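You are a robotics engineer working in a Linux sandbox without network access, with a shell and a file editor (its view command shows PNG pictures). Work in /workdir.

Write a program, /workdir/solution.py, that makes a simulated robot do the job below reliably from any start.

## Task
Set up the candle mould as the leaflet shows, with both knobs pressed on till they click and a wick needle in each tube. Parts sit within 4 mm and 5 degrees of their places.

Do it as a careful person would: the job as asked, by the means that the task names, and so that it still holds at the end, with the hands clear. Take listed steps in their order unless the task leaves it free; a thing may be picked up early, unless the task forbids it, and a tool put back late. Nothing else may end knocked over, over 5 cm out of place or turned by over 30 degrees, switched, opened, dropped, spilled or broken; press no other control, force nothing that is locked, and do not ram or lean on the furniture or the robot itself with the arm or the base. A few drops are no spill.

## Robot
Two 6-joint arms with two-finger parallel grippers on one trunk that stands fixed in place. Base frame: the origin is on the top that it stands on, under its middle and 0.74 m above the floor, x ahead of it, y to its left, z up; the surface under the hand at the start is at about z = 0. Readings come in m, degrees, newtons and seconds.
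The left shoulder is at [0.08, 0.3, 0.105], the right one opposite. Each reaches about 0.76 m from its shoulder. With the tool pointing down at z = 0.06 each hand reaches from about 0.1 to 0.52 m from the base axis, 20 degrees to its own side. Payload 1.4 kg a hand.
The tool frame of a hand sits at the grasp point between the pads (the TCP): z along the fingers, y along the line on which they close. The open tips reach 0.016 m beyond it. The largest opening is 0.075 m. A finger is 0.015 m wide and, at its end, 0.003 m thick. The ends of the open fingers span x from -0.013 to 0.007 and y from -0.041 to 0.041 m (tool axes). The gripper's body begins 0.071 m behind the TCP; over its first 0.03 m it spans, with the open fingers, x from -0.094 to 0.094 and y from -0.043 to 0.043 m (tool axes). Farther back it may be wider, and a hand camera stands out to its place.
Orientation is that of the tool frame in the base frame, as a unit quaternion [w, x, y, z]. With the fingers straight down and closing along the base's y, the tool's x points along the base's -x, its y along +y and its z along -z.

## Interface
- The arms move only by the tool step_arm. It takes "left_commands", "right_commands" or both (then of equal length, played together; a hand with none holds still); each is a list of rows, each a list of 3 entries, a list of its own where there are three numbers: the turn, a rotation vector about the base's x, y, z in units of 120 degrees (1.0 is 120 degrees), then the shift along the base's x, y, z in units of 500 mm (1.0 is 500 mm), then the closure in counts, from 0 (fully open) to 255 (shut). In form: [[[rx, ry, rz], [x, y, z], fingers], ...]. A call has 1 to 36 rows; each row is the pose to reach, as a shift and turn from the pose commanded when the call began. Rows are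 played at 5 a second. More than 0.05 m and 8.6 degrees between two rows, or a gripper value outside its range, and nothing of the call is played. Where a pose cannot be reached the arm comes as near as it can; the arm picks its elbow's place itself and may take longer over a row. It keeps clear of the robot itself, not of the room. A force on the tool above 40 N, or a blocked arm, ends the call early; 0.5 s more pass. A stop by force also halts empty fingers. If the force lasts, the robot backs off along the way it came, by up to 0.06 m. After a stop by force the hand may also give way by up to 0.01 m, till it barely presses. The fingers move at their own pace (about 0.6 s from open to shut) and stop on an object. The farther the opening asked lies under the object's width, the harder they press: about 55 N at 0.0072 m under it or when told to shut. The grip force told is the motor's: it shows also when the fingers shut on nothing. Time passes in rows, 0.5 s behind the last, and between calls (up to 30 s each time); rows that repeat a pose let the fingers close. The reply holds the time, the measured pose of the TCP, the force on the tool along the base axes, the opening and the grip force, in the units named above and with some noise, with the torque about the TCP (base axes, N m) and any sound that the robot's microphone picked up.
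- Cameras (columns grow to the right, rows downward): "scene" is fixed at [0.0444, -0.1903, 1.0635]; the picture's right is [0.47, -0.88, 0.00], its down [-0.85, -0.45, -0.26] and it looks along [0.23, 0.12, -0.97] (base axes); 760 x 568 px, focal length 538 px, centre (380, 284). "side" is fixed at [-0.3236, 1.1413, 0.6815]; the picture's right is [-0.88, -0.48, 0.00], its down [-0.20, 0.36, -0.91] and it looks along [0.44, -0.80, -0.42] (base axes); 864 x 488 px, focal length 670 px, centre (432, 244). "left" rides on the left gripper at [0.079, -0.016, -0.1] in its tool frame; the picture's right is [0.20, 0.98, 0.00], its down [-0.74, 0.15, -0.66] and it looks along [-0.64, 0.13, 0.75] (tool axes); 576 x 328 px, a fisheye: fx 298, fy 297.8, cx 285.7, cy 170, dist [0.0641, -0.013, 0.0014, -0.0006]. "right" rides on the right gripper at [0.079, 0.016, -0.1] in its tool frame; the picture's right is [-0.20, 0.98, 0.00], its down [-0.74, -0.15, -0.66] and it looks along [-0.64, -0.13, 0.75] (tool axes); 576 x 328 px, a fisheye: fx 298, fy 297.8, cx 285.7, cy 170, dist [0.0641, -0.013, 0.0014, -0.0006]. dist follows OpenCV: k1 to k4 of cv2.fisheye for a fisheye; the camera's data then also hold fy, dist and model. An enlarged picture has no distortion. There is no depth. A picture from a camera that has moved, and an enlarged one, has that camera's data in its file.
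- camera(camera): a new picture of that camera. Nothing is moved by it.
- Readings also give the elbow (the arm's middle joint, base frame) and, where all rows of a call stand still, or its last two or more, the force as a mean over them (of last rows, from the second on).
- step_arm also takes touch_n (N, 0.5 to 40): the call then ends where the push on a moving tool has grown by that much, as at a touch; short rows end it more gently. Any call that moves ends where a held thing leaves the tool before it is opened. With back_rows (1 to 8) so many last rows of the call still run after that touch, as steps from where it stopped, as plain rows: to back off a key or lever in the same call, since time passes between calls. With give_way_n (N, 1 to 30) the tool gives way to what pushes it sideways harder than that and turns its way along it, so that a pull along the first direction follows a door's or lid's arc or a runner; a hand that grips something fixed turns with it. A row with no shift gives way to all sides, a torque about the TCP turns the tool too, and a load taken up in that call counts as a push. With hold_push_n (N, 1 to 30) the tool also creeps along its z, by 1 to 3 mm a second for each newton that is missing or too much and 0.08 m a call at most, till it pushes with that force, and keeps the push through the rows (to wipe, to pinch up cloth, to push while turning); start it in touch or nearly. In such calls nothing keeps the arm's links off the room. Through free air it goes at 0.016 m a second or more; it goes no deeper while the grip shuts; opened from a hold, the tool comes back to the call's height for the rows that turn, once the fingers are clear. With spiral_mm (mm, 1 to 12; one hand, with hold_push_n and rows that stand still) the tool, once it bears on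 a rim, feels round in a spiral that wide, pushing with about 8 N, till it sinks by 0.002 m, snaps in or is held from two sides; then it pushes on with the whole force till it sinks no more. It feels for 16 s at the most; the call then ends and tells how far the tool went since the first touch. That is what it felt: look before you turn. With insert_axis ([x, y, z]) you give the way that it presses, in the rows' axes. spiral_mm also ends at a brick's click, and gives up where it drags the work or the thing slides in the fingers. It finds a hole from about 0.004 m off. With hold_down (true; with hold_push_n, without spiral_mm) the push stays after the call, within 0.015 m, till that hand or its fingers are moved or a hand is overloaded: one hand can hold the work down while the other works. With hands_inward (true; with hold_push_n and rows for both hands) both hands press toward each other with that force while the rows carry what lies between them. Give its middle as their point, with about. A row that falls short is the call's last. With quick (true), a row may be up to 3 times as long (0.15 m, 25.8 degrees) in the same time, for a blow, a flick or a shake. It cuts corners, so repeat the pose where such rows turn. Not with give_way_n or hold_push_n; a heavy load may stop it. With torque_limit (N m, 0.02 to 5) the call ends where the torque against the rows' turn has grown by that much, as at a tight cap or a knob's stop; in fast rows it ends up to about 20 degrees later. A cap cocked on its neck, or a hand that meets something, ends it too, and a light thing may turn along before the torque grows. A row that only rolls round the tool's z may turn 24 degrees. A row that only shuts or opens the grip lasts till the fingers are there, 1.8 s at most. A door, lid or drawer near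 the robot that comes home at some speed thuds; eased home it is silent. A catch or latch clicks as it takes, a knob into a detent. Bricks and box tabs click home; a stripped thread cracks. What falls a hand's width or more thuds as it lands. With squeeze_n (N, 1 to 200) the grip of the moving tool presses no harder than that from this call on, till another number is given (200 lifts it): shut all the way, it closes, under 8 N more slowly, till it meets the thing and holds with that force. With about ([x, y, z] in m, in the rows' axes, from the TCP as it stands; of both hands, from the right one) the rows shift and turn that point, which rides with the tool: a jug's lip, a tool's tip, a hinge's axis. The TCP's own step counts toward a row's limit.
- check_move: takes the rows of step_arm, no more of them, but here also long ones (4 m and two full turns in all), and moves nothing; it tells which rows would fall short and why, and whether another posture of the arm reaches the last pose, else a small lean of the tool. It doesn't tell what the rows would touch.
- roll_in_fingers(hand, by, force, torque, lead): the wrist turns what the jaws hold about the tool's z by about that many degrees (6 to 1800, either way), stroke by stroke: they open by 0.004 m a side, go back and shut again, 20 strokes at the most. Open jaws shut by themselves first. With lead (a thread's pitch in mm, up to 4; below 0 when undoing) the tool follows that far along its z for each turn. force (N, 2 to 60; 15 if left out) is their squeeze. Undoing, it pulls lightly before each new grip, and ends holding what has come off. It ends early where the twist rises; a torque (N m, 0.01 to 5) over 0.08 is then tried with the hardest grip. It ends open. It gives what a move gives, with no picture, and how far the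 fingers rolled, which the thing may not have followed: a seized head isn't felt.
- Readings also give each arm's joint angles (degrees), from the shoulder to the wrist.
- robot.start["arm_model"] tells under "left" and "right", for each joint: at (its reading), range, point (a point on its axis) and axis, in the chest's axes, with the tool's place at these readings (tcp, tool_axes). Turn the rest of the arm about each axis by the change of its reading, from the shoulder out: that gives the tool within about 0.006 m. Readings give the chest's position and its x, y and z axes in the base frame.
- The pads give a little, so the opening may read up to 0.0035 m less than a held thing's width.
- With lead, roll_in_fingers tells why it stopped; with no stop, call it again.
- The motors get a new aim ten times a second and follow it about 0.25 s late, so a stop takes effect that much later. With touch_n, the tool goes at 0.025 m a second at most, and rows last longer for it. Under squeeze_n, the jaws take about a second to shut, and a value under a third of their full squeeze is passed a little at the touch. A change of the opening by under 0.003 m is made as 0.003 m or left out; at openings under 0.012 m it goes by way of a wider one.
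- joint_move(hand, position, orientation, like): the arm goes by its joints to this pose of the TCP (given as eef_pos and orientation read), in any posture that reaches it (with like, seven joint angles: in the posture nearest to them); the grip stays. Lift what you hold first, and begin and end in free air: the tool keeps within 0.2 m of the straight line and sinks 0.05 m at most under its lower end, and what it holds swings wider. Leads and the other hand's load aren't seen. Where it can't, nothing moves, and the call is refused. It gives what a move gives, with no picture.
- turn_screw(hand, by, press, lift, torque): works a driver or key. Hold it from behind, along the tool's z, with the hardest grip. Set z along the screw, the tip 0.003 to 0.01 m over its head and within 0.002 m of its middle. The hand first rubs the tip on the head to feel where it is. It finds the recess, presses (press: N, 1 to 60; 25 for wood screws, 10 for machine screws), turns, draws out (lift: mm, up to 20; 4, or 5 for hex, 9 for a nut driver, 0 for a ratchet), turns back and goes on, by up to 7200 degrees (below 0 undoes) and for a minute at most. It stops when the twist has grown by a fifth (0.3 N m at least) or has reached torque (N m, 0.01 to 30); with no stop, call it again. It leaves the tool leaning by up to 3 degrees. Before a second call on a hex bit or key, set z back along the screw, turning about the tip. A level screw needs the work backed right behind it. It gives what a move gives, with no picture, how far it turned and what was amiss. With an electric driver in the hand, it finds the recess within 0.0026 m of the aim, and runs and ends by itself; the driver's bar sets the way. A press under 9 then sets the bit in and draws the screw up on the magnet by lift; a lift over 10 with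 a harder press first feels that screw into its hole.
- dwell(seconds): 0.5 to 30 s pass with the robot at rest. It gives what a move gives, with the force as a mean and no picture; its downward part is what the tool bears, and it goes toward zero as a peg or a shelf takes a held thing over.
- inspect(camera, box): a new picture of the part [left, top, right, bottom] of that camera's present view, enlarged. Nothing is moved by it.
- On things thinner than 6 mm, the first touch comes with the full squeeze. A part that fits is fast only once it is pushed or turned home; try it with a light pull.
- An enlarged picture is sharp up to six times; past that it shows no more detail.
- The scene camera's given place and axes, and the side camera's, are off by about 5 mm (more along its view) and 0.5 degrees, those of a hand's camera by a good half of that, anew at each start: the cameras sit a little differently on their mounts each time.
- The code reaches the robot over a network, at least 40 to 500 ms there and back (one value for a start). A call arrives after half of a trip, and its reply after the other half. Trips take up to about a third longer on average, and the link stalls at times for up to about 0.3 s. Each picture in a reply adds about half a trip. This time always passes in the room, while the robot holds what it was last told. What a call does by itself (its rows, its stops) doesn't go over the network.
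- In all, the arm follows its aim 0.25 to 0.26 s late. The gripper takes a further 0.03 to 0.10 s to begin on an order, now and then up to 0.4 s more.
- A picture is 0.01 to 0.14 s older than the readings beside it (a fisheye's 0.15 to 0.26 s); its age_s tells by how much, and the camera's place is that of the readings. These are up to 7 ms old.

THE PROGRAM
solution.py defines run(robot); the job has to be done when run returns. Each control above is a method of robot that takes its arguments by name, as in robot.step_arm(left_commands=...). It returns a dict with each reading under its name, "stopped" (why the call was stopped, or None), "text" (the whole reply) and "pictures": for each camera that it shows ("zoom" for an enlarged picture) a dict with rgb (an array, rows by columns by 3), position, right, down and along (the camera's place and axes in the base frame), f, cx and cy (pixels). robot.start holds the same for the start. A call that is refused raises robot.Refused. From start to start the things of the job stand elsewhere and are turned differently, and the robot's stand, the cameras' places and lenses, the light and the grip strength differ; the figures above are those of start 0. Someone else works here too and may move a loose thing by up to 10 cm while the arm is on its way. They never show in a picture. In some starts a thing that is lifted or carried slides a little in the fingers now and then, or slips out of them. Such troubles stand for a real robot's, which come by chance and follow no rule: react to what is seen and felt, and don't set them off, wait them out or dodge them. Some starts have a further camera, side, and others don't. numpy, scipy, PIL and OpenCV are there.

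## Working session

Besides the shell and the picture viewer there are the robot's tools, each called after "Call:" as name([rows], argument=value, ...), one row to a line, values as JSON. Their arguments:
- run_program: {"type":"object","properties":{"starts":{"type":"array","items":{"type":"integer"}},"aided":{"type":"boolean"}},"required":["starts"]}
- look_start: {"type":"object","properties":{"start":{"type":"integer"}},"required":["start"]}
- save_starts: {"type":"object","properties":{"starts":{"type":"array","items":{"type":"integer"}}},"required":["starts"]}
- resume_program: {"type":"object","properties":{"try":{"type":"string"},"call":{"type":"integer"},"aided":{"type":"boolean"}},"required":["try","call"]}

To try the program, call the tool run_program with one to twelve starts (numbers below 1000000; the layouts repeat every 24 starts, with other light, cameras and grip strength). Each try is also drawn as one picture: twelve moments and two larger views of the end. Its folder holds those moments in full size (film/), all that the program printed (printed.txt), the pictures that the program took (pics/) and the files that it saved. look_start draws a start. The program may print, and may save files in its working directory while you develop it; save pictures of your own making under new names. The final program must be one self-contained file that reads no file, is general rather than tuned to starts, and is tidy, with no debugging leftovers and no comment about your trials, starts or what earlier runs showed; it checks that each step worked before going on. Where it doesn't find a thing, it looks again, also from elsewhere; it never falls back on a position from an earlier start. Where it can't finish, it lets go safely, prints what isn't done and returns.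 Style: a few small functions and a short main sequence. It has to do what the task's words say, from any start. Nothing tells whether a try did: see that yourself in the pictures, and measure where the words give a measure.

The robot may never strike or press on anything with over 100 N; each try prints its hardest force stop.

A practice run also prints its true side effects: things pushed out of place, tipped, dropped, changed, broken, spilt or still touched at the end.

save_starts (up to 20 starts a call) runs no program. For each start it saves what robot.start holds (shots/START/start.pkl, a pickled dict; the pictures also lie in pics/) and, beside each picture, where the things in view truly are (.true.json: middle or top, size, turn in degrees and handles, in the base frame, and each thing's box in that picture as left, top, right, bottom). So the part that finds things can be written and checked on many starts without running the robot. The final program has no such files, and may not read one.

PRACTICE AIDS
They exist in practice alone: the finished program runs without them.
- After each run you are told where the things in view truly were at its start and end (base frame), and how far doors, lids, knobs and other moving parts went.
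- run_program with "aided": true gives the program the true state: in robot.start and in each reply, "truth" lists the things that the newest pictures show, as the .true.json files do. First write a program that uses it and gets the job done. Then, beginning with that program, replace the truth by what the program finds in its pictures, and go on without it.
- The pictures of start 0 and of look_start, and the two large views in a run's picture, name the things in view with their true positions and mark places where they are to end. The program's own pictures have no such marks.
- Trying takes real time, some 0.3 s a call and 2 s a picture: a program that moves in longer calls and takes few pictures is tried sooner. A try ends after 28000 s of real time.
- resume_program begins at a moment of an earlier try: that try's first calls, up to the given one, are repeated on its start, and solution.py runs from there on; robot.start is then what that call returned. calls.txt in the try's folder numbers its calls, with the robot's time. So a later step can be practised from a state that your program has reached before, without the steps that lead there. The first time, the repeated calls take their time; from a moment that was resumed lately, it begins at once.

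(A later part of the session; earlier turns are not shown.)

```bash
cd /workdir && cat src/c_kinematics.py src/d_search.py
```

```text
# ---------------------------------------------------------------- the arms' build

SIDES = {'left': -1, 'right': 1}
JOINT_RANGE = np.array([[-148, -88, 2, -88, 2, -118], [173, 118, 175, 88, 178, 118]])
JOINT_AXES, JOINT_ZERO = (2, 1, 1, 1, 2, 0), np.array([0, 0, 90, 0, 90, 0])
LINKS = np.array([[20, 0, 0], [0, 0, 264], [245, 0, 60], [74, 0, 0], [0, 0, 0], [166.3, 0, -44]])
CARRY, PARK = np.array([0, -5, 80, 72, 90, 0]), np.array([-88, -5, 85, 60, 90, 0])


def shoulder(side):
    return np.array([60, -300 * side, 105])


def joint_signs(side):
    return np.array([side, 1, 1, 1, -side, side])


def links(side, joints, foot=np.eye(4)):
    """The poses of the six links, each at its joint, and last the pose of the tool."""
    angles = (joints - JOINT_ZERO) * joint_signs(side)
    frame, frames = foot @ pose(shoulder(side)), []
    for k, axis in enumerate(JOINT_AXES):
        frames.append(frame @ turn(axis, angles[..., k]))
        frame = frames[-1] @ pose(LINKS[k])
    return frames + [frame @ turn(1, 90)]


def joints_for(side, tool):
    """The joint angles that give the tool's pose, and how far they keep from a stretched or folded arm."""
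    last = tool @ turn(1, -90)
    wrist = apply(last, -LINKS[5]) - shoulder(side)
    yaw = np.degrees(np.arctan2(wrist[..., 1], wrist[..., 0]))
    axes = turn(2, -yaw) @ last
    pitch = (np.arctan2(-axes[..., 2, 0], axes[..., 0, 0]) + 2) % (2 * np.pi) - 2
    sway, roll = np.arcsin(np.clip(axes[..., 1, 0], -1, 1)), np.arctan2(-axes[..., 1, 2], axes[..., 1, 1])
    out = length(wrist[..., :2]) - LINKS[0, 0] - LINKS[3, 0] * np.cos(pitch)
    up = wrist[..., 2] + LINKS[3, 0] * np.sin(pitch)
    upper, fore = length(LINKS[1:3])
    bend = np.arccos(np.clip((out ** 2 + up ** 2 - upper ** 2 - fore ** 2) / (2 * upper * fore), -1, 1))
    lean = np.arctan2(out, up) - np.arctan2(fore * np.sin(bend), upper + fore * np.cos(bend))
    elbow = bend - np.arctan2(LINKS[2, 0], LINKS[2, 2])
    joints = np.degrees(np.stack([np.radians(yaw), lean, elbow, pitch - lean - elbow, sway, roll], -1))
    joints = joints * joint_signs(side) + JOINT_ZERO
    return joints, np.minimum(length(wrist[..., :2]) / 4, np.degrees(bend)) - 20


def joint_margin(joints):
    return (np.minimum(joints - JOINT_RANGE[0], JOINT_RANGE[1] - joints) - [0, 0, 0, 0, 12, 0]).min(-1)


def camera_place(side):
    return np.array([79, 16 * side, -100])


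def hand_shape(side):
    """The gripper behind the fingers, with its camera, in the tool's axes."""
    return (box(-32, 0, -96, -64, 52, 50, UNKNOWN) + box(-80, 0, -122, -96, 15, 17, UNKNOWN)
            + lathe([(-166, 31), (-96, 31)], UNKNOWN, -44, 0))


def hand_balls(side, gap):
    camera = [(x, 16 * side * (x + 15) / 100, -126 + (x + 15) / 8, 7) for x in range(-5, 70, 12)]
    body = [(x, y, -84, 15) for x in (-68, -42, -16, 8) for y in (-37, -12, 12, 37)]
    wrist = [(-44, 0, z, 32) for z in (-110, -135)] + [(-80, 0, -108, 19), (88, 16 * side, -113, 21)]
    return np.vstack([Thing('fingers', np.eye(4), finger_shape(gap, UNKNOWN)).balls(), camera, body, wrist])


LINK_BALLS = [(1, np.array([(0, 0, z, 46) for z in (130, 195, 264)])),
              (2, np.array([(x, 0, 60, 42) for x in (20, 75, 130, 185, 245)])),
              (3, np.array([(20, 0, 10, 42), (74, 0, 25, 38), (74, 0, -15, 34), (30, 0, 45, 30)]))]


def stand_things():
    """The robot's fixed parts: the camera pole and the feet of the arms."""
    pole = lathe([(0, 52), (100, 52)], UNKNOWN) + loft([(100, 0, 0, 28, 28), (640, -108, 0, 30, 30)], UNKNOWN)
    feet = [row for y in (-300, 300) for row in box(60, y, 0, 6, 38, 102, UNKNOWN)
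            + lathe([(6, 52), (135, 52)], UNKNOWN, 62, y)]
    return [Thing('pole', np.eye(4), pole), Thing('feet', np.eye(4), feet)]


# the room round the arms' feet into which the robot does not let a hand go
KEEP_OUT = Thing('feet', np.eye(4), [row for y in (-300, 300) for row in box(60, y, 0, 40, 53, 117, UNKNOWN)
                                     + lathe([(0, 62), (145, 62)], UNKNOWN, 62, y)])


def arm_things(side, frames, gap):
    """An arm as things that hide what is behind them and are in the way."""
    upright = turn(1, 90)
    return [Thing('arm', frames[1], box(0, 0, -35, 300, 42, 50, UNKNOWN)),
            Thing('arm', frames[2], box(125, 0, 0, 95, 155, 44, UNKNOWN)),
            Thing('arm', frames[3] @ upright, box(-12, 0, -35, 110, 55, 42, UNKNOWN)),
            Thing('arm', frames[6], hand_shape(side) + finger_shape(gap, UNKNOWN)
                  + box(45, 12 * side, -135, -95, 62, 20, UNKNOWN))]


def clearance(things, frames, balls, beyond=30, table=0):
    """For each frame, the least distance of its balls from the things and from a table of that height."""
    points = apply(frames, balls[:, :3])
    least = (points[..., 2] - balls[:, 3]).min(-1) - table
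    for thing in things:
        least = np.minimum(least, (thing.distance(points, beyond + balls[:, 3].max()) - balls[:, 3]).min(-1))
    return least


def arm_clearance(frames, things, balls, beyond=30, table=0):
    """For each posture, the least distance of the arm and the tool's balls from the things and the upper arm."""
    own = apply(inverse(frames[1]) @ frames[6], balls[:, :3])
    least = (length(own - np.clip(own[..., 2:], 0, LINKS[1, 2]) * Z) - balls[:, 3] - 40).min(-1)
    for link, spots in LINK_BALLS:
        least = np.minimum(least, clearance(things, frames[link], spots, beyond, table))
    return np.minimum(least, clearance(things + [KEEP_OUT], frames[6], balls, beyond, table))


def steps_between(side, start, end, most=30):
    """Postures from one to the other, such that the tool goes at most so many mm and 7 degrees a step."""
    tool = links(side, np.linspace(start, end, 13))[6]
    spin = Rotation.from_matrix(tool[1:, :3, :3] @ tool[:-1, :3, :3].transpose(0, 2, 1)).magnitude()
    pace = max(length(np.diff(tool[:, :3, 3], axis=0)).max() / most, np.degrees(spin.max()) / 7)
    return np.linspace(start, end, int(12 * pace) + 2)[1:]


def route(arm, start, goal, things, balls, room=25):
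    """Postures that lead from start to goal and keep clear of the things, or None."""
    random, side = np.random.default_rng(0), arm.side
    ends = arm_clearance(arm.links(np.array([start, goal])), things, balls)
    known = {}

    def free(one, other):
        key = (*one, *other)
        if key not in known:
            path = steps_between(side, one, other, 20)
            tool = links(side, np.vstack([path, start, goal]))[6][:, :3, 3]
            needed = np.minimum(room, (ends - 2 + 0.15 * length(tool[:-2, None] - tool[-2:])).min(1))
            known[key] = (arm_clearance(arm.links(path), things, balls) >= needed).all()
        return known[key]

    def raised(joints):
        share = random.uniform(0, 1, (40, 1)) * [0, 1, 1, 1, 0, 0]
        tries = joints + share * (CARRY - joints) + random.normal(size=(40, 6)) * [8, 12, 14, 12, 6, 6]
        return [joints] + list(tries[(joint_margin(tries) > 3) & (tries[:, 2] > 40)])

    options = [[start, one, other, goal] for one in raised(start) for other in raised(goal)]
    for corners in sorted(options, key=lambda way: length(np.diff(way, axis=0) * [1, 1, 1, 0.6, 0.5, 0.3]).sum()):
        legs = [(one, other) for one, other in zip(corners, corners[1:]) if (one != other).any()]
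        if all(free(*leg) for leg in legs[:1] + legs[:0:-1]):
            return np.vstack([start] + [steps_between(side, *leg) for leg in legs])
    return None


# ---------------------------------------------------------------- finding things in a picture

LYING, UPRIGHT, UPENDED = turn(1, 90), np.eye(4), turn(1, 180)
# for each kind of thing: the colour that it is sought by, and the ways in which it can rest
LOOKS = {'fixtures': (WOOD, [UPRIGHT]), 'leaflet': (WHITE, [UPRIGHT]), 'plate': (PALE, [UPRIGHT]),
         'knob': (BLACK, [UPRIGHT, LYING, UPENDED]),
         'thick tube': (STEEL, [LYING, UPRIGHT, UPENDED]), 'slim tube': (STEEL, [LYING, UPRIGHT, UPENDED]),
         'red needle': (RED, [turn(1, 80)]), 'blue needle': (BLUE, [turn(1, 82)])}
PASSES_FOR = [(STEEL, WHITE, 1), (STEEL, BLACK, 0.5), (PALE, WOOD, 0.8), (PALE, CORK, 1), (WOOD, CORK, 1),
              (BORE, BLACK, 1), (BORE, HOLE, 1), (BORE, GREEN, 0.7), (HOLE, BLACK, 0.8)]
YAWS = {'leaflet': range(-42, 43, 6), 'plate': range(0, 180, 6)}
SKY = np.array([300, 0, 1e5])


def on_table(name, stance):
    """The thing in that stance on the bare table, with its middle over the origin."""
    thing = Thing(name, stance)
    return thing.at(shift(*-thing.middle[:2], -thing.outline(SKY, 3)[0][:, 2].min()) @ stance)


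def rested(thing, pivot, eye, supports):
    """The thing, tilted about the pivot and moved along the line of sight till it lies lowest on the supports."""
    offsets = np.arange(-160, 161, 2)
    grid = np.stack(np.meshgrid(offsets, offsets, [0], indexing='ij'), -1).reshape(-1, 3) + pivot * [1, 1, 0]
    sky = pivot * [1, 1, 0] + 2e4 * Z
    rays = unit(grid - sky)
    heights = (sky[2] + cast(supports, sky, rays)[0] * rays[:, 2]).reshape(len(offsets), -1)
    heights = cv2.erode(heights.astype(np.float32), np.ones((3, 3)))
    skin = thing.outline(sky, 5)[0] - pivot
    level = along(thing.frame[:3, 1] if thing.name == 'plate' else thing.axis, pivot)[:3, 1]
    tilts = np.arange(-24, 25, 1.5) if 'needle' not in thing.name else np.arange(-30, 70, 1.5)
    turns = [pitch * level + roll * np.cross(level, Z) for pitch in tilts
             for roll in (tilts if thing.name == 'plate' else [0])]
    spins = pose((0, 0, 0), Rotation.from_rotvec(turns, degrees=True).as_matrix())
    points, sight, lift = apply(spins, skin), (pivot - eye) / (pivot - eye)[2], np.zeros(len(spins))
    for _ in range(2):
        cells = np.clip((points[..., :2] + lift[:, None, None] * sight[:2] + 161) // 2, 0, 160).astype(int)
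        lift = (heights[cells[..., 0], cells[..., 1]] - points[..., 2] - pivot[2]).max(1)
    best = np.argmin(lift + apply(spins, thing.middle - pivot)[:, 2])
    return thing.at(pose(pivot + lift[best] * sight) @ spins[best] @ pose(-pivot) @ thing.frame)


def local_table(tones, bare, blur):
    """The table's own tone at each pixel, with its sheen and part of its shadows."""
    overall = np.median(tones[bare if bare.sum() > 200 else bare | True], 0)
    table, bare = overall + 0 * tones, bare & (tones[..., 0] < overall[0] + 0.4)
    for _ in range(3):
        weight = (bare * np.exp(-0.5 * (((tones - table) / (2 * TONES[TABLE, 3:])) ** 2).sum(-1)))[..., None]
        sums = cv2.GaussianBlur(np.concatenate([(tones - overall) * weight, weight], -1), (0, 0), blur)
        table = overall + sums[..., :3] / (sums[..., 3:] + 0.03)
    return (table - (table - overall) * [0.5, 0, 0]).astype(np.float32)


class Search:
    """Looks for things in a view, in which the known things are already accounted for."""

    def __init__(self, view, known, misses=()):
        self.view, self.known, self.misses = view, list(known), misses
        self.pixels = np.stack(np.meshgrid(*(np.arange(0.5, size - 1, 2) for size in view.size)), -1)
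        self.coarse = self.pixels[::2, ::2] + 1
        rays = view.rays(self.coarse.reshape(-1, 2))
        near, colour, _, _ = cast(self.known, view.eye, rays)
        bare = ((colour == TABLE) & self.on_bench(view.eye + rays * near[:, None])).reshape(self.coarse.shape[:2])
        tones = sample(cv2.GaussianBlur(view.tone, (0, 0), 0.9), self.pixels) @ TONE_MIX
        table = local_table(tones[::2, ::2], bare, 8 * view.f / np.median(near))
        tones -= cv2.resize(table, tones.shape[1::-1])
        self.likeness = np.stack([(1 + (((tones - tone[:3]) / tone[3:]) ** 2).sum(-1) / 8) ** -5.5 / tone[3:].prod()
                                  for tone in TONES[:UNKNOWN]], -1)
        self.likeness /= self.likeness.max(-1, keepdims=True)
        for colour, other, share in PASSES_FOR:
            self.likeness[..., colour] = np.maximum(self.likeness[..., colour], share * self.likeness[..., other])
        self.unexplained = self.likeness.copy()
        self.account(self.known)

    def on_bench(self, points):
        """Which points lie in front of the robot and, once the base is known, round about it."""
        middle = next((thing.middle for thing in self.known if thing.name == 'base'), None)
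        return (points[:, 0] > -20) & (length(points) < 850 if middle is None else length(points - middle) < 590)

    def account(self, things):
        """Takes away the colours that these things explain or hide. Nothing on the robot is red."""
        _, colour, _, which = cast(things, self.view.eye, self.view.rays(self.coarse.reshape(-1, 2)))
        colour[np.isin(which, [k for k, thing in enumerate(things) if thing.name == 'leaflet'])] = -1
        for kind in set(colour) - {TABLE}:
            mask = cv2.dilate((colour == kind).astype(np.float32).reshape(self.coarse.shape[:2]), np.ones((3, 3)))
            mask = cv2.resize(mask, self.likeness.shape[1::-1])
            on = mask > 0
            share = 1 if kind < 0 else np.arange(UNKNOWN) != RED if kind == UNKNOWN else self.likeness[on, kind, None]
            self.unexplained[on] *= 1 - mask[on, None] * share

    def ignore_print(self):
        """Lets small patches within a white area pass for white."""
        self.unexplained[..., WHITE] = cv2.morphologyEx(self.unexplained[..., WHITE], cv2.MORPH_CLOSE, np.ones((35, 35)))

    def add(self, thing):
        self.known.append(thing)
        self.account([thing])

    def pattern(self, thing):
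        """Points on the thing and just beside it, with their colours and their weights for or against it."""
        corners = self.view.project(thing.outline(self.view.eye, 20)[0])
        low, high = corners.min(0), corners.max(0)
        step = np.sqrt((high - low).prod()) / 18
        pixels = np.stack(np.meshgrid(*(np.arange(a - 2 * step, b + 2 * step, step) for a, b in zip(low, high))), -1)
        rays = self.view.rays(pixels.reshape(-1, 2))
        near, colour, _ = thing.hit(self.view.eye, rays)
        spread = cv2.erode(near.reshape(pixels.shape[:2]), np.ones((5, 5))).ravel()
        on, beside = (near < 1e5) & (colour != UNKNOWN), (near > 1e5) & (spread < 1e5)
        points = self.view.eye + rays * np.where(on, near, spread)[:, None]
        weights = on / max(on.sum(), 1) - 0.7 * beside / max(beside.sum(), 1)
        return points[on | beside], np.where(on, colour, LOOKS[thing.name][0])[on | beside], weights[on | beside]

    def match(self, points, colours, likeness):
        """How well the picture at the points (..., points, 3) passes for these colours; so-so out of view."""
        pixels = self.view.project(points)
        column, row = np.moveaxis(np.clip(pixels // 2, 0, self.view.size // 2 - 1).astype(int), -1, 0)
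        return np.where(self.view.shows(pixels, 0), likeness[row, column, colours], 0.6)

    def seeds(self, model):
        """The middle of the model's coloured spot, and places on the table where the picture shows such a spot.

        Of a tall thing, whose top may be out of view, only the lower part counts.
        """
        view, colour = self.view, LOOKS[model.name][0]
        spot = Thing(model.name, model.frame, model.shape[(model.colour == colour) & (model.low[:, 0] < 110)])
        girth = np.median(spot.most - spot.least)
        width = girth * view.f / view.eye[2] / 2
        soft, wide = (cv2.blur(self.unexplained[..., colour], (int(size) | 1,) * 2)
                      for size in (width / 2, 4 * width))
        _, blobs, boxes, _ = cv2.connectedComponentsWithStats((soft > 0.2).astype(np.uint8))
        small = length(boxes[:, 2:4]) < width * max(2.5 * length(spot.most - spot.least) / girth, 10)
        rays = view.rays(self.pixels[(soft - wide > 0.22) & small[blobs]])
        places = view.eye + rays * ((spot.middle[2] - view.eye[2]) / np.minimum(rays[:, 2], -1e-3))[:, None]
        return spot.middle, np.random.default_rng(0).permutation(places[self.on_bench(places)])[:900, :2]

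    def guesses(self, name, stance, count):
        """The likeliest poses of such a thing in that stance on the table, each with its coloured spot."""
        random, model = np.random.default_rng(0), on_table(name, stance)
        spot, seeds = self.seeds(model)
        if not len(seeds):
            return []
        model, options = model.at(shift(*-spot[:2]) @ model.frame), []

        def scores(frames, like):
            points, colours, weights = self.pattern(model.at(like @ model.frame))
            return self.match(apply(frames @ inverse(like), points), colours, self.unexplained) @ weights

        for yaw in [0] if model.round.all() and abs(stance[2, 2]) == 1 else YAWS.get(name, range(0, 360, 12)):
            marks = scores(shift(*seeds.T) @ turn(2, yaw), shift(*np.median(seeds, 0)) @ turn(2, yaw))
            options += [(marks[k], *seeds[k], yaw) for k in np.argsort(-marks)[:200]]
        options, found = np.array(sorted(options, reverse=True))[:, 1:], []
        size = max(length((model.most - model.least)[:2]), 60)
        while len(options) and len(found) < count:
            place = options[0]
            options = options[(length(options[:, :2] - place[:2]) > min(size / 3, 30))
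                              | (abs((options[:, 2] - place[2] + 180) % 360 - 180) > 40)]
            for spread in (1, 0.6, 0.3):
                tries = place + random.normal(size=(200, 3)) * [size / 20, size / 20, 5] * spread
                marks = scores(shift(*tries.T[:2]) @ turn(2, tries[:, 2]), shift(*place[:2]) @ turn(2, place[2]))
                place = tries[np.argsort(-marks)[:6]].mean(0)
            if marks.max() < 0.15:
                break
            found.append((model.at(shift(*place[:2]) @ turn(2, place[2]) @ model.frame), np.r_[place[:2], spot[2]]))
        return found

    def others(self, thing):
        return [other for other in self.known if other is not thing]

    def in_sight(self, thing, others):
        """The points of the thing's pattern that nothing hides, their colours, and their share of the whole."""
        points, colours, weights = self.pattern(thing)
        shown = (weights > 0) & self.view.shows(self.view.project(points)) & unhidden(others, self.view.eye, points)
        return points[shown], colours[shown], weights[shown].sum()

    def check(self, thing, room, trials=600):
        """The thing fitted within the freedom room, and how surely it is there; less so where one was missed."""
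        others = self.others(thing)
        fit = Fit(self.view, [thing], others, room, thing.middle, 1.4 * thing.spacing, trials)
        thing = thing.at(fit.motion @ thing.frame)
        points, colours, share = self.in_sight(thing, others)
        if len(points) < 5:
            return thing, 0
        colouring = self.match(points, colours, self.likeness).mean()
        missed = sum(miss.name == thing.name and length(miss.middle - thing.middle) < 15 for miss in self.misses)
        return thing, fit.quality * min(1, 0.2 + 1.3 * colouring) * min(1, 0.4 + 1.5 * share) - 0.1 * missed

    def lacks(self, thing):
        """Whether one of the known things should be in plain sight and is not."""
        return self.in_sight(thing, self.others(thing))[2] > 0.5 and self.check(thing, freedom(2, 2))[1] < 0.25

    def find(self, name):
        """The best fit of one more such thing on the table, and how sure it is."""
        results, supports = [(None, 0)], [thing for thing in self.known if thing.name in SHAPES]
        for rank, stance in enumerate(LOOKS[name][1]):
            for thing, spot in self.guesses(name, stance, 3 if rank else 10):
                if name in ('fixtures', 'leaflet'):
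                    thing = self.check(thing, freedom([12, 12, 0], [0, 0, 3]), 3000)[0]
                    results.append(self.check(thing, freedom([3, 3, 5 if name == 'fixtures' else 0], [0, 0, 0.7])))
                    continue
                for room in (freedom([3, 3, 0], [0, 0, 6]), freedom([1.5, 1.5, 0.3], [1, 1, 2])):
                    spot = apply(inverse(thing.frame), spot)
                    if abs(thing.axis[2]) < 0.999 or name == 'plate':
                        thing = rested(thing, apply(thing.frame, spot), self.view.eye, supports)
                    thing, sure = self.check(thing, room)
                    spot = apply(thing.frame, spot)
                solids = [other for other in self.known if other.name != 'arm']
                sunk = -clearance(solids, thing.frame, thing.balls(), table=-1e3)
                results.append((thing, sure - 0.05 * rank - np.clip(0.05 * (sunk - 5), 0, 0.5)))
        return max(results, key=lambda result: result[1])
```

```bash
cd /workdir && cat src/e_arm.py src/f_world.py
```

```text
# ---------------------------------------------------------------- moving an arm

# how far an arm may differ from its readings: for each joint its zero, its sag under the hand, its backlash and
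# its play from move to move (degrees); then the poses of the arm's foot and of the hand's camera (mm, radians)
ARM_ERRORS = np.array([[0.3, 0.5, 0.5, 2.5, 1.2, 3], [0, 0.1, 0.1, 0.3, 0.3, 0.3], [0.12, 0.05, 0.05, 0.12, 0.12, 0.12],
                       [0.08, 0.05, 0.05, 0.07, 0.07, 0.07], [14, 10, 3, 0.006, 0.022, 0.012],
                       [3, 3, 3, 0.0045, 0.0045, 0.0045]])
WIDEST, MOST_LEAD = 75, 3.5


class Trouble(Exception):
    """A step did not work."""


class Arm:
    """One arm. Postures are joint readings; poses are where the links truly are, as far as that is known."""

    def __init__(self, robot, name, belief):
        self.robot, self.name, self.side, self.belief = robot, name, SIDES[name], belief
        self.block = belief.block(ARM_ERRORS.size)
        self.joints, self.lead, self.drag, self.opening = np.zeros(6), np.zeros(6), 0, WIDEST
        self.sounds, self.failures = '', []
        self.read(robot.start)
        self.aim = self.joints

    def read(self, reply):
        place, (w, *xyz) = reply[self.name + '_eef_pos'], reply[self.name + '_orientation']
        joints = joints_for(self.side, pose(1000 * np.array(place), Rotation.from_quat([*xyz, w]).as_matrix()))[0]
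        self.belief.forget(np.arange(18, 24) + self.block.start, np.exp(-abs(joints - self.joints) / 3))
        self.joints, self.gap = joints, 1000 * reply[self.name + '_finger_gap']
        self.force = np.array(reply[self.name + '_force'])
        self.sounds += str(reply.get('heard') or '')

    def errors(self, states=None):
        values = (self.belief.mean if states is None else states)[..., self.block]
        return np.moveaxis(values.reshape(*values.shape[:-1], 6, 6) * ARM_ERRORS, -2, 0)

    def bend(self, joints, errors):
        """By how much the joints truly stand beyond these readings."""
        frames = links(self.side, joints)
        weight = apply(frames[6], [-30, 0, -105])
        lever = np.stack([np.cross(frame[..., :3, axis], frame[..., :3, 3] - weight)[..., 2]
                          for frame, axis in zip(frames, JOINT_AXES)], -1) * joint_signs(self.side)
        load = np.tanh(lever / 5) + self.drag * np.eye(6)[0]
        return errors[0] + errors[1] * lever / 100 + errors[2] * load + errors[3]

    def foot(self, errors):
        return twisted(np.eye(4), errors[4], shoulder(self.side))

    def links(self, joints, states=None):
        errors = self.errors(states)
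        return links(self.side, joints + self.bend(joints, errors), self.foot(errors))

    def solve(self, tool):
        """The postures that truly give these poses, and how many degrees they keep from any limit."""
        errors = self.errors()
        true, margin = joints_for(self.side, inverse(self.foot(errors)) @ tool)
        joints = true - self.bend(true - errors[0], errors)
        return joints, np.minimum(margin, joint_margin(joints))

    def tool(self, states=None):
        return self.links(self.joints, states)[6]

    def things(self):
        return arm_things(self.side, self.links(self.joints), self.gap)

    def picture(self, box=(75, 0, 500, 270)):
        """A view from the hand's camera, and the function that gives that camera's true pose."""
        self.read(self.robot.dwell(seconds=0.5))
        view = View(self.robot.inspect(camera=self.name, box=list(box))['pictures']['zoom'])
        mount = inverse(links(self.side, self.joints)[6]) @ view.frame
        return view, lambda states: self.tool(states) @ twisted(mount, self.errors(states)[5], mount[:3, 3])

    def command(self, aims):
        """Sends these postures as the motors' aims."""
        aims = np.clip(aims, *JOINT_RANGE)
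        aims = np.vstack([steps_between(self.side, *pair, 35) for pair in zip([self.aim, *aims], aims)])
        fingers = int(round(255 * (1 - self.opening / WIDEST)))
        for rows in batches(aims, 24):
            twists = twist_between(links(self.side, self.aim)[6], links(self.side, rows)[6])
            commands = [[(twist[3:] / np.radians(120)).tolist(), (twist[:3] / 500).tolist(), fingers] for twist in twists]
            try:
                reply = self.robot.step_arm(**{self.name + '_commands': commands})
            except self.robot.Refused as refusal:
                raise Trouble(f'a move of the {self.name} arm was refused: {refusal}') from None
            self.read(reply)
            self.aim = rows[-1]
            if reply['stopped'] or 'out of reach' in reply['text']:
                self.aim, self.lead = self.joints, np.zeros(6)
                raise Trouble(f'the {self.name} arm {reply["stopped"] or "fell short"}')

    def follow(self, path, gain=0.7):
        """Goes through these postures, and learns how far the aims have to lead the soft joints."""
        for change in np.diff(np.r_[self.joints[0], path[:, 0]]):
            self.drag = np.clip(self.drag + np.sign(change) * (change / 0.15) ** 2, -1, 1)
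        self.command(path + self.lead)
        self.lead = np.clip(self.lead + gain * (path[-1] - self.joints), -MOST_LEAD, MOST_LEAD)

    def can_reach(self, tool):
        return self.solve(tool)[1] > -3

    def reach(self, tool, gain=0.7):
        self.follow(steps_between(self.side, self.aim - self.lead, self.solve(tool)[0], 15), gain)

    def glide(self, goal, step=12, gain=0.7, strain=35):
        """Moves the tool in a straight line, so many mm a call, and tells whether it got there.

        It eases off where it is held back till its aim is strain mm ahead of it, or till it pushes hard.
        """
        start, lead, wound = self.tool(), self.lead, 0
        twist = twist_between(start, goal)
        count, way = int(max(length(twist[:3]) / step, np.degrees(length(twist[3:])) / 4)) + 1, unit(twist[:3])
        for share in np.arange(1, count + 12) / count:
            tool = twisted(start, min(share, 1) * twist, start[:3, 3])
            if not self.can_reach(tool):
                return False
            self.reach(tool, gain)
            behind = (tool - self.tool())[:3, 3] @ way
            if share >= 1 and behind < 3:
                return True
            if behind + wound > strain or (behind > 2 and -self.force @ way > 22) or (share >= 1 and not gain):
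                break
            lead, wound = (self.lead, 0) if behind < 2 else (lead, wound + gain * behind)
        self.lead = lead
        self.reach(pose(-behind * way) @ tool, 0)
        return False

    def rise(self, height, *how):
        return self.glide(shift(z=height) @ self.tool(), *how)

    def miss(self, goal, points=np.zeros((1, 3))):
        """How far these points, which ride with the tool, are from their goal; height counts less."""
        return length((apply(self.tool(), points) - apply(goal, points)) * [1, 1, 0.4]).max()

    def settle(self, goal, within, tries, points=np.zeros((1, 3))):
        """Corrects the tool's pose in free air till the points are so near to their places."""
        lead = self.lead
        for _ in range(tries if self.can_reach(goal) else 0):
            if self.miss(goal, points) > within:
                self.reach(goal, 0.5)
        if self.miss(goal, points) > within + 3:
            self.lead = lead
            self.reach(self.tool(), 0)
            raise Trouble(f'the {self.name} hand does not get to its place')

    def set_fingers(self, opening):
        self.opening = np.clip(opening, 0, WIDEST)
        self.command(np.array([self.aim] * 2))


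# ---------------------------------------------------------------- keeping track of the parts

# the leaflet's steps in their order: the kind of part and its place on the base (y, z)
STEPS = [('plate', 0, POST_TOP)] + [(name, sign * y, z) for name, y, z in (
    ('knob', PEG_Y, PLATE_TOP), ('thick tube', THICK_Y, TUBE_FOOT), ('slim tube', SLIM_Y, TUBE_FOOT),
    ('red needle', THICK_Y, TUBE_FOOT + 33), ('blue needle', SLIM_Y, TUBE_FOOT + 33)) for sign in (1, -1)]
# the heights over its place at which each kind of part is lined up, just before it enters a hole
GATES = {'plate': [30], 'knob': [18], 'thick tube': [82, 58], 'slim tube': [82, 58],
         'red needle': [90, 14], 'blue needle': [90, 14]}
KIT = ['plate'] + 2 * ['thick tube'] + 2 * ['knob'] + 2 * ['slim tube'] + 2 * ['red needle'] + 2 * ['blue needle']
NESTS = {'slim tube': SLIM_NESTS, 'blue needle': NEEDLE_NESTS}
LEANS = [UPRIGHT, *(shift(z=37) @ turn(2, np.arange(0, 360, 40)) @ turn(1, 15) @ shift(z=-37))]
TABLE_SPOTS = np.mgrid[90:620:30, -750:751:30, 15:16].reshape(3, -1).T
END_FOR_END = {name: [shift(z=z) @ UPENDED] for name, z in (('knob', 30), ('thick tube', 135), ('slim tube', 135))}


class Part:
    """A loose thing. Its pose is uncertain, or unknown; while it is held, it is kept in the tool's axes."""

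    def __init__(self, name, belief):
        self.name, self.model, self.belief = name, Thing(name, np.eye(4)), belief
        self.block, self.slot, self.hand, self.known = belief.block(6), None, None, False

    def expect(self, frame, place, degrees, hand=None):
        """Starts anew from this pose, which may be off by so many mm and degrees."""
        self.belief.forget(self.block)
        self.known, self.hand, self.rest, self.room = True, hand, frame, freedom(place, degrees)
        self.pivot = apply(frame, GRIPS[self.name].spots[0])

    def expect_resting(self, frame):
        self.expect(frame, [3, 3, 1.5], [2, 2, 3])

    def expect_in_hand(self, frame, hand):
        self.expect(frame, [1.2, 0.6, 1.2], [1, 1.5, 1], hand)

    def lose(self):
        self.known, self.hand, self.slot = False, None, None

    def own_frame(self, states=None):
        mix = (self.belief.mean if states is None else states)[..., self.block]
        return twisted(self.rest, mix @ self.room, self.pivot)

    def frame(self, states=None):
        return self.hand.tool(states) @ self.own_frame(states) if self.hand else self.own_frame(states)

    def thing(self):
        return self.model.at(self.frame())

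    def offset(self, other):
        """By how many mm and degrees the part is off the other's pose, turns that make no difference aside."""
        own = self.thing()
        axes = [2, 1] if self.name == 'plate' else [2]
        agreement = (own.frame[:3, axes] * other.frame[:3, axes]).sum(0)
        return length(own.middle - other.middle), np.degrees(np.arccos(min(agreement[0], *abs(agreement), 1)))

    def sits_in(self, slot):
        """Whether the part is all the way down in the slot, whose holes leave it a little play."""
        return abs(self.thing().middle - slot.middle)[2] < 4.5 and max(self.offset(slot)) < 7


class World:
    """The arms, the fixed things and the parts. Poses are reckoned from where the fixtures were first seen."""

    def __init__(self, robot):
        self.robot, self.belief = robot, Belief()
        self.arms = [Arm(robot, name, self.belief) for name in SIDES]
        self.parts = [Part(name, self.belief) for name in KIT]
        self.scene_block = self.belief.block(6)
        self.origin, self.fixtures, self.slots, self.leaflet, self.stand = None, [], [], [], stand_things()
        self.misses, self.tried, self.neglect = [], [], np.ones(len(TABLE_SPOTS))

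    def load(self, arm):
        return next((part for part in self.parts if part.hand is arm), None)

    def loose(self, name=None):
        """The known parts, or those of one kind, that are neither held nor home."""
        return [part for part in self.parts if part.known and not part.slot and not part.hand and name in (None, part.name)]

    def open_slots(self):
        return [slot for slot in self.slots if all(part.slot is not slot for part in self.parts)]

    def give_up(self, part):
        """Drops what is known of a part, and distrusts that place from now on."""
        self.misses.append(part.thing())
        part.lose()

    def things(self, *without):
        """All known things but the given parts and arms."""
        return (self.leaflet + self.fixtures + self.stand
                + [part.thing() for part in self.parts if part.known and part not in without]
                + [thing for arm in self.arms if arm not in without for thing in arm.things()])

    def scene_picture(self):
        """A view from the scene camera at twice its size, and the function that gives that camera's true pose."""
        rows, columns = (size // 2 for size in self.robot.start['pictures']['scene']['rgb'].shape[:2])
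        tiles = [[self.robot.inspect(camera='scene', box=[x, y, x + columns, y + rows])['pictures']['zoom']
                  for x in (0, columns)] for y in (0, rows)]
        view = View(dict(tiles[0][0], rgb=np.vstack([np.hstack([tile['rgb'] for tile in row]) for row in tiles])))
        given = view.frame
        return view, lambda states: twisted(given, states[..., self.scene_block] @ freedom(7, 0.4), given[:3, 3])

    def see_fixtures(self, view, cameras, trials=2000):
        """Learns where the camera is from the fixtures and from the parts that are already in their places."""
        placed = [part for part in self.parts if part.slot]
        shapes = [SHAPES['fixtures']]
        for part in placed:
            _, y, z = (inverse(self.origin) @ part.slot.frame)[:3, 3]
            shapes.append(part.model.shape + ([z, 0, y, 0, 0] * 2 + [0, 0]))
        return self.belief.observe(view, cameras, lambda states: self.origin, np.vstack(shapes),
                                   lambda: [thing for thing in self.things(*placed) if thing not in self.fixtures],
                                   0.45, trials=trials)

    def see_fingers(self, arm, view, cameras):
        hand = hand_shape(arm.side) + finger_shape(arm.gap, UNKNOWN, FINGER[:3])
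        return self.belief.observe(view, cameras, arm.tool, finger_shape(arm.gap, STEEL, FINGER[2:]),
                                   lambda: [Thing('hand', arm.tool(), hand)], 0.4, freedom(0.8, 0.3))

    def see_part(self, part, view, cameras):
        return self.belief.observe(view, cameras, part.frame, part.model.shape, lambda: self.things(part), 0.45)

    def see_better(self, part, view, cameras, quality, frames, room, pivot):
        """Seeks the part round these poses, and takes it to be there if that fits clearly better than quality."""
        frames = list(frames) + [part.frame() @ flip for flip in END_FOR_END.get(part.name, [])]
        others, spacing = self.things(part), part.model.spacing
        enough = max(100, 0.9 * spacing * Edges(view, [part.thing()], others, spacing).weight.sum())
        fits = [Fit(view, [part.model.at(frame)], others, room, pivot, spacing) for frame in frames]
        frames = np.array([fit.motion for fit in fits]) @ frames
        above_table = clearance([], frames, part.model.balls()) > -5
        marks = above_table * [fit.quality * min(fit.seen / enough, 1) for fit in fits]
        if marks.max() < max(quality + (0.25 if part.slot else 0.1), 0.58):
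            return quality
        frame = frames[marks.argmax()]
        if part.hand:
            part.expect_in_hand(inverse(part.hand.tool()) @ frame, part.hand)
        else:
            part.expect(frame, 1.5, 1.5)
        return self.see_part(part, view, cameras)

    def confirm(self, arm, part):
        """Finds the pose of a resting part with the hand's camera, and tells whether it is there or hidden."""
        view, cameras = arm.picture()
        self.see_fixtures(view, cameras)
        start = part.thing()
        shown, whole = (len(Edges(view, [start], others, 3).points) for others in (self.things(part), []))
        if shown <= 0.3 * whole:
            return True
        quality = self.see_part(part, view, cameras)
        for room in (freedom([10, 10, 1], [1, 1, 8]), freedom([6, 6, 9], 6)):
            quality = self.see_better(part, view, cameras, quality, [start.frame], room, start.middle)
        return quality > 0

    def check_load(self, part):
        """Finds how the part lies in the fingers: as it was gripped, unless it is seen to have slid or swung."""
        arm = part.hand
        view, cameras = arm.picture()
        self.see_fixtures(view, cameras)
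        slid = length(apply(part.own_frame(), GRIPS[part.name].spots[0]) - part.pivot) > 4
        part.expect_in_hand(part.own_frame() if slid else part.rest, arm)
        quality, tool = self.see_part(part, view, cameras), arm.tool()
        frames = tool @ turn(1, [0] if quality > 0.65 else np.arange(-90, 91, 15)) @ part.rest
        self.see_better(part, view, cameras, quality, frames, freedom([8, 0.5, 8], [1, 6, 1], tool[:3, :3]), tool[:3, 3])

    def find_fixtures(self, view):
        found, sure = Search(view, self.things()).find('fixtures')
        if sure > 0.45:
            self.origin = shift(*found.frame[:2, 3]) @ pose((0, 0, 0), found.frame[:3, :3])
            self.fixtures = [Thing(name, self.origin) for name in FIXTURES]
            self.slots = [Thing(name, self.origin @ shift(0, y, z)) for name, y, z in STEPS]

    def review(self, view):
        """Gives up the parts that are gone from their places, and tells whether the leaflet has to be sought.

        A tube in the rack is mostly hidden; it is vouched for by its needle.
        """
        things = {part: part.thing() for part in self.parts if part.known}
        search = Search(view, self.things(*things) + list(things.values()))
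        for part, thing in things.items():
            if not (part.slot and 'tube' in part.name) and search.lacks(thing):
                part.lose()
        return all(map(search.lacks, self.leaflet))

    def find_leaflet(self, view):
        search = Search(view, self.things()[len(self.leaflet):])
        search.ignore_print()
        found, sure = search.find('leaflet')
        self.leaflet = [found] if sure > 0.35 else self.leaflet

    def seek_missing(self, view, cameras):
        search = Search(view, self.things(), self.misses)
        for part in self.parts:
            if not part.known:
                self.seek(part, search, cameras)

    def glance(self, arm):
        """Looks for the missing parts with the hand's camera."""
        picture = arm.picture()
        self.see_fixtures(*picture)
        self.seek_missing(*picture)

    def survey(self):
        """Looks over the table with the scene camera."""
        view, cameras = self.scene_picture()
        if not self.fixtures:
            self.find_fixtures(view)
        if self.fixtures:
            self.see_fixtures(view, cameras)
            if self.review(view):
                self.find_leaflet(view)
            self.seek_missing(view, cameras)

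    def seek(self, part, search, cameras):
        """Looks for a part in its holder, in the places that are being filled, and on the table."""
        frames = [self.origin @ shift(*spot, NEST_FLOOR) @ lean for spot in NESTS.get(part.name, []) for lean in LEANS]
        frames += [shift(z=height) @ slot.frame for slot in self.open_slots()[:2] for height in (0, 12, 24)
                   if slot.name == part.name and slot in self.tried]
        things = [thing for thing in map(part.model.at, frames)
                  if all(length(thing.middle - other.middle) > 15 for other in search.known if other.name == part.name)]
        options = [search.check(thing, freedom([1.5, 1.5, 0], [2, 2, 0])) for thing in things]
        found, sure = max(options, key=lambda option: option[1], default=(None, 0))
        if sure < 0.4:
            found, sure = search.find(part.name)
            sure -= 0.1
        if sure > 0.4:
            part.expect_resting(found.frame)
            self.see_part(part, search.view, cameras)
            search.add(part.thing())
```

```bash
cd /workdir && cat src/g_plan.py src/h_travel.py
```

```text
# ---------------------------------------------------------------- choosing how to hold a part

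class Grips:
    """The ways to hold a kind of part: poses of the tool in its axes, each with a cost.

    The fingers close across one of the spots, lean by up to tilt degrees from the part's axis (best by under lean),
    and reach by one of the depths beyond the spot. A long part had better not be seen end on, nor a needle be
    held by its shaft.
    """

    def __init__(self, name, width, spots, tilt, lean, depths):
        self.width, self.spots = width, np.array(spots, float)
        self.least_gap = 2 if 'needle' in name else width - 5
        ways = [(spot, angle, depth) for spot in self.spots for angle in range(-tilt, tilt + 1, 10) for depth in depths]
        across = turn(2, 90 if name == 'plate' else 0)
        tools = np.array([pose(spot) @ across @ turn(1, angle) @ turn(0, 180) @ shift(2, 0, depth - 16)
                          for spot, angle, depth in ways])
        costs = np.array([(length(spot - self.spots[0]) / 70) ** 2 + min(angle ** 2 / lean ** 2, 4) + 3 / depth
                          for spot, angle, depth in ways])
        if 'tube' in name or 'needle' in name:
            costs += 5 * np.maximum(unit(apply(tools, camera_place(0)) - self.spots[0])[:, 2], 0) ** 10
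        if 'needle' in name:
            costs += 5 * (tools[:, 2, 3] < 80)
        clear = clearance([Thing(name, np.eye(4))], tools, hand_balls(0, width + 8), table=-1e3) > 2.3
        self.tools, self.costs = tools[clear], costs[clear]


TUBE_SPOTS = [(0, 0, z) for z in (102, 109, 80, 55)]
NEEDLE_SPOTS = [(0, 0, z) for z in (101, 62, 50)]
PLATE_SPOTS = [(0, y, 7) for y in (0, -22, 22, -45, 45, -68, 68, -90, 90)]
GRIPS = {'plate': Grips('plate', 48, PLATE_SPOTS, 60, 45, (1.5, 4, 8)),
         'knob': Grips('knob', 25.8, [(0, 0, 21)], 180, 35, (5, 8, 12)),
         'thick tube': Grips('thick tube', 31, TUBE_SPOTS, 130, 80, (4, 8, 12)),
         'slim tube': Grips('slim tube', 24, TUBE_SPOTS, 130, 80, (4, 8, 12)),
         'red needle': Grips('red needle', 14.8, NEEDLE_SPOTS, 130, 80, (2.5, 5, 8)),
         'blue needle': Grips('blue needle', 14.8, NEEDLE_SPOTS, 130, 80, (2.5, 5, 8))}
LIFT, DEAR, TOO_DEAR = 55, 7, 25


def shortfall(value, wanted, scale):
    return (np.maximum(wanted - value, 0) / scale) ** 2


def way_up(thing, things):
    """How far the thing has to rise to come free, and whether something lies over it."""
    heights = np.arange(0, 125, 5)
    room = clearance(things, shift(z=heights) @ thing.frame, thing.balls(), table=-1e3)
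    rise = max(LIFT, heights[np.argmax(room > 8)])
    return rise, room[0] > -8 and room[heights <= rise].min() < min(room[0], 0) - 4


class Holds:
    """For each arm and grip, the cheapest pose in which the hand holds the thing and can lift it free.

    wanted marks the pairs of arm and grip that are worth working out; with held, that grip is the only one.
    """

    def __init__(self, arms, thing, things, wanted=True, held=None):
        self.arms, self.thing, self.things, grips = arms, thing, things, GRIPS[thing.name]
        self.grips, self.grip_costs = (grips.tools, grips.costs) if held is None else (held[None], np.zeros(1))
        self.rise, covered = way_up(thing, things)
        frame = thing.frame if thing.name == 'plate' else along(thing.axis, thing.frame[:3, 3])
        spin = 180 if thing.name == 'plate' else 15 if held is None else 3
        tools = frame @ turn(2, np.arange(0, 360, spin)) @ self.grips[:, None]
        costs = np.full((len(arms), *tools.shape[:2]), np.inf)
        level = (abs(tools[..., 2, 1]) < 0.55) & (tools[..., 2, 2] < 0.1) & (not covered)
        for arm, cost, fit in zip(arms, costs, np.broadcast_to(np.asarray(wanted)[..., None] & level, costs.shape)):
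            cost[fit] = [value for batch in batches(tools[fit], 300) for value in self.rate(arm, batch)]
        self.costs, self.tools = costs.min(-1), tools[np.arange(len(tools)), costs.argmin(-1)]
        self.usable, self.cheapest = self.costs < TOO_DEAR, (self.costs + self.grip_costs).min(initial=np.inf)

    def rate(self, arm, tools):
        """What speaks against each pose: too little room, joints near their limits, a slant, a blocked view,
        and nearness to a pose that has failed."""
        joints, margin = arm.solve(shift(z=np.linspace(0, self.rise, 4))[:, None] @ tools)
        margin, costs = margin.min(0), np.full(len(tools), np.inf)
        reached = margin > 2
        tools, balls = tools[reached], hand_balls(arm.side, GRIPS[self.thing.name].width + 8)
        room = arm_clearance(arm.links(joints[:, reached]), self.things, balls, 12, -4).min(0)
        sight = np.linspace(tools[:, :3, 3], apply(tools, camera_place(arm.side)) + 40 * Z, 12)[2:]
        view = clearance(self.things, pose(sight), np.zeros((1, 4)), 10, -1e3).min(0)
        costs[reached] = (shortfall(room, 10, 3) + shortfall(margin[reached], 12, 4) + (tools[:, 2, 1] / 0.3) ** 2
                          + np.minimum(shortfall(view, 9, 5), 5))
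        for failure in arm.failures:
            costs[reached] += 6 * np.exp(-((twist_between(failure, tools) / [25, 25, 25, 0.4, 0.4, 0.4]) ** 2).sum(-1))
        return costs


class Move:
    """The cheapest way to take a thing in one of the first holds and to set it down in one of the second."""

    def __init__(self, take, put):
        costs = take.grip_costs + take.costs + put.costs
        best = np.unravel_index(costs.argmin(), costs.shape)
        self.cost, self.arm, self.grip = costs[best], take.arms[best[0]], take.grips[best[1]]
        self.start, self.tool, self.rise, self.target = take.thing, take.tools[best], take.rise, put.thing


def free_spots(name, things, count=60):
    """The thing at places on the table that have room all round them."""
    random = np.random.default_rng(len(things))
    stances = [on_table(name, stance) for stance in LOOKS[name][1][:2 if name == 'knob' else 1]]
    places = random.uniform([150, -380, 0], [450, 380, 360], (30 * count, 3))
    spots = [stances[k % len(stances)] for k in range(len(places))]
    frames = shift(*places.T[:2]) @ turn(2, places[:, 2]) @ np.array([spot.frame for spot in spots])
    room = clearance(things, frames, stances[0].balls(), 60, -1e3)
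    return [stances[0].at(frames[k]) for k in np.argsort(-np.minimum(room, 45), kind='stable')[:count] if room[k] > 15]


def detour(take, put, things):
    """The first of two moves that bring a thing to its goal by way of the table, with the cost of both."""
    options = []
    for spot in free_spots(take.thing.name, things):
        between = Holds(take.arms, spot, things, take.usable | put.usable)
        options.append(Move(take, between))
        options[-1].cost += Move(between, put).cost
        if options[-1].cost < take.cheapest + put.cheapest + 4:
            break
    return min((move for move in options if move.cost < 2 * TOO_DEAR), key=lambda move: move.cost, default=None)


# ---------------------------------------------------------------- getting about

def steps_up(arm, joints, things, balls):
    """Postures that raise the tool straight up from these joints, as long as it needs and gains room by that."""
    path, margin = arm.solve(shift(z=np.arange(0, 61, 12)) @ arm.links(joints)[6])
    room = arm_clearance(arm.links(path), things, balls, 40)
    useful = (margin[1:] > 3) & (room[1:] > room[:-1] - 1) & (room[:-1] < 35)
    return np.vstack([joints, path[1:1 + np.cumprod(useful).sum()]])


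def travel(world, arm, posture):
    """Takes the arm, with its load, through free air to that posture."""
    load, balls = world.load(arm), hand_balls(arm.side, max(arm.gap, arm.opening))
    if load:
        own = load.model.balls()
        balls = np.vstack([balls, np.c_[apply(load.own_frame(), own[:, :3]), own[:, 3]]])
    things = world.things(arm, load)
    out, back = (steps_up(arm, joints, things, balls) for joints in (arm.joints, posture))
    paths = (route(arm, out[-1], back[-1], things, balls, room) for room in (25, 12, 4))
    path = next((path for path in paths if path is not None), None)
    if path is None:
        raise Trouble(f'there is no free way for the {arm.name} arm')
    arm.follow(np.vstack([out, path, back[::-1]]))


def travel_to(world, arm, tool):
    posture, margin = arm.solve(tool)
    if margin < 0:
        raise Trouble('a pose is out of reach')
    travel(world, arm, posture)


def park(world, arms, posture=PARK):
    for arm in arms:
        if abs(arm.joints - posture).max() > 3:
            travel(world, arm, posture)


def in_gaze(arm, tools, targets, degrees, distance):
    """For each target and pose of the tool, whether the target is so near to the hand's camera and its line of sight."""
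    sights = targets[:, None] - apply(tools, camera_place(arm.side))
    ahead = (unit(sights) * (tools[:, :3, :3] @ unit(np.array([-0.45, -0.1 * arm.side, 0.9])))).sum(-1)
    return (ahead > np.cos(np.radians(degrees))) & (length(sights) < distance)


def viewpoints(world, arm, targets, count):
    """Unlike postures, well clear of everything, in which the hand's camera sees one of the targets."""
    postures = np.random.default_rng(0).uniform([-75, -35, 35, -50, 30, -100], [75, 75, 150, 80, 150, 100], (30000, 6))
    tools = arm.links(postures)[6]
    sensible = (tools[:, 2, 3] > 170) & (tools[:, 2, 2] < -0.3) & (length(tools[:, :3, 3] - shoulder(arm.side)) < 520)
    postures = postures[sensible][in_gaze(arm, tools[sensible], targets, 26, 340).any(0)][:400]
    postures = postures[arm_clearance(arm.links(postures), world.things(arm), hand_balls(arm.side, WIDEST), 50) > 45]
    chosen = [CARRY]
    while len(postures) and len(chosen) <= count:
        apart = length(postures[:, None] - chosen).min(1)
        chosen.append(postures[apart.argmax() if chosen[1:] else apart.argmin()])
    return chosen[1:]


def calibrate(world, arm):
    """Learns how the arm differs from its readings, by looking at the fixtures and at its own fingers."""
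    looks = 0
    for posture in viewpoints(world, arm, np.array([thing.middle for thing in world.fixtures[:3]]), 10):
        travel(world, arm, posture)
        picture = arm.picture()
        world.see_fingers(arm, *picture)
        looks += world.see_fixtures(*picture, 2000 if looks else 8000) > 0
        if looks == 4:
            return park(world, [arm])
    raise Trouble(f'the {arm.name} hand could not be located')


def look_round(world):
    """Surveys the table with the arms out of the way, and with the arms elsewhere while something is missing."""
    for posture in (PARK, CARRY):
        park(world, world.arms, posture)
        world.survey()
        if all(part.known for part in world.parts):
            break
    park(world, world.arms)


def spots_shown(world, arm, posture):
    """Which spots of the table the hand's camera shows in that posture."""
    frames = arm.links(posture)
    things, eye = world.things(arm) + arm_things(arm.side, frames, arm.gap), apply(frames[6], camera_place(arm.side))
    return in_gaze(arm, frames[6][None], TABLE_SPOTS, 33, 420)[:, 0] & unhidden(things, eye, TABLE_SPOTS)


def search_by_hand(world, name):
    """Looks with the hands' cameras till such a part is found, first at the spots that have been seen least."""
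    park(world, world.arms)
    scene_eye = View(world.robot.start['pictures']['scene']).eye
    worth = np.where(unhidden(world.things(), scene_eye, TABLE_SPOTS), 0.15, 1)
    worth *= np.minimum(300 / length(TABLE_SPOTS - world.origin[:3, 3]), 1) ** 4
    options = [(arm, posture, spots_shown(world, arm, posture)) for arm in world.arms
               for posture in viewpoints(world, arm, TABLE_SPOTS[::19], 80)]
    for _ in range(12):
        arm, posture, shown = max(options, key=lambda option: option[2] @ (worth * world.neglect))
        world.neglect[shown] *= 0.2
        park(world, [other for other in world.arms if other is not arm])
        travel(world, arm, posture)
        world.glance(arm)
        if world.loose(name):
            return
    raise Trouble(f'no {name} is found')


def prepare(world):
    """Swings the arms aside, finds the things and locates both hands among them."""
    for arm in world.arms:
        arm.follow(np.vstack([steps_between(arm.side, arm.joints, CARRY), steps_between(arm.side, CARRY, PARK)]))
    look_round(world)
    if not world.fixtures:
        raise Trouble('the base of the rack is not found')
    for arm in world.arms:
        calibrate(world, arm)
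```

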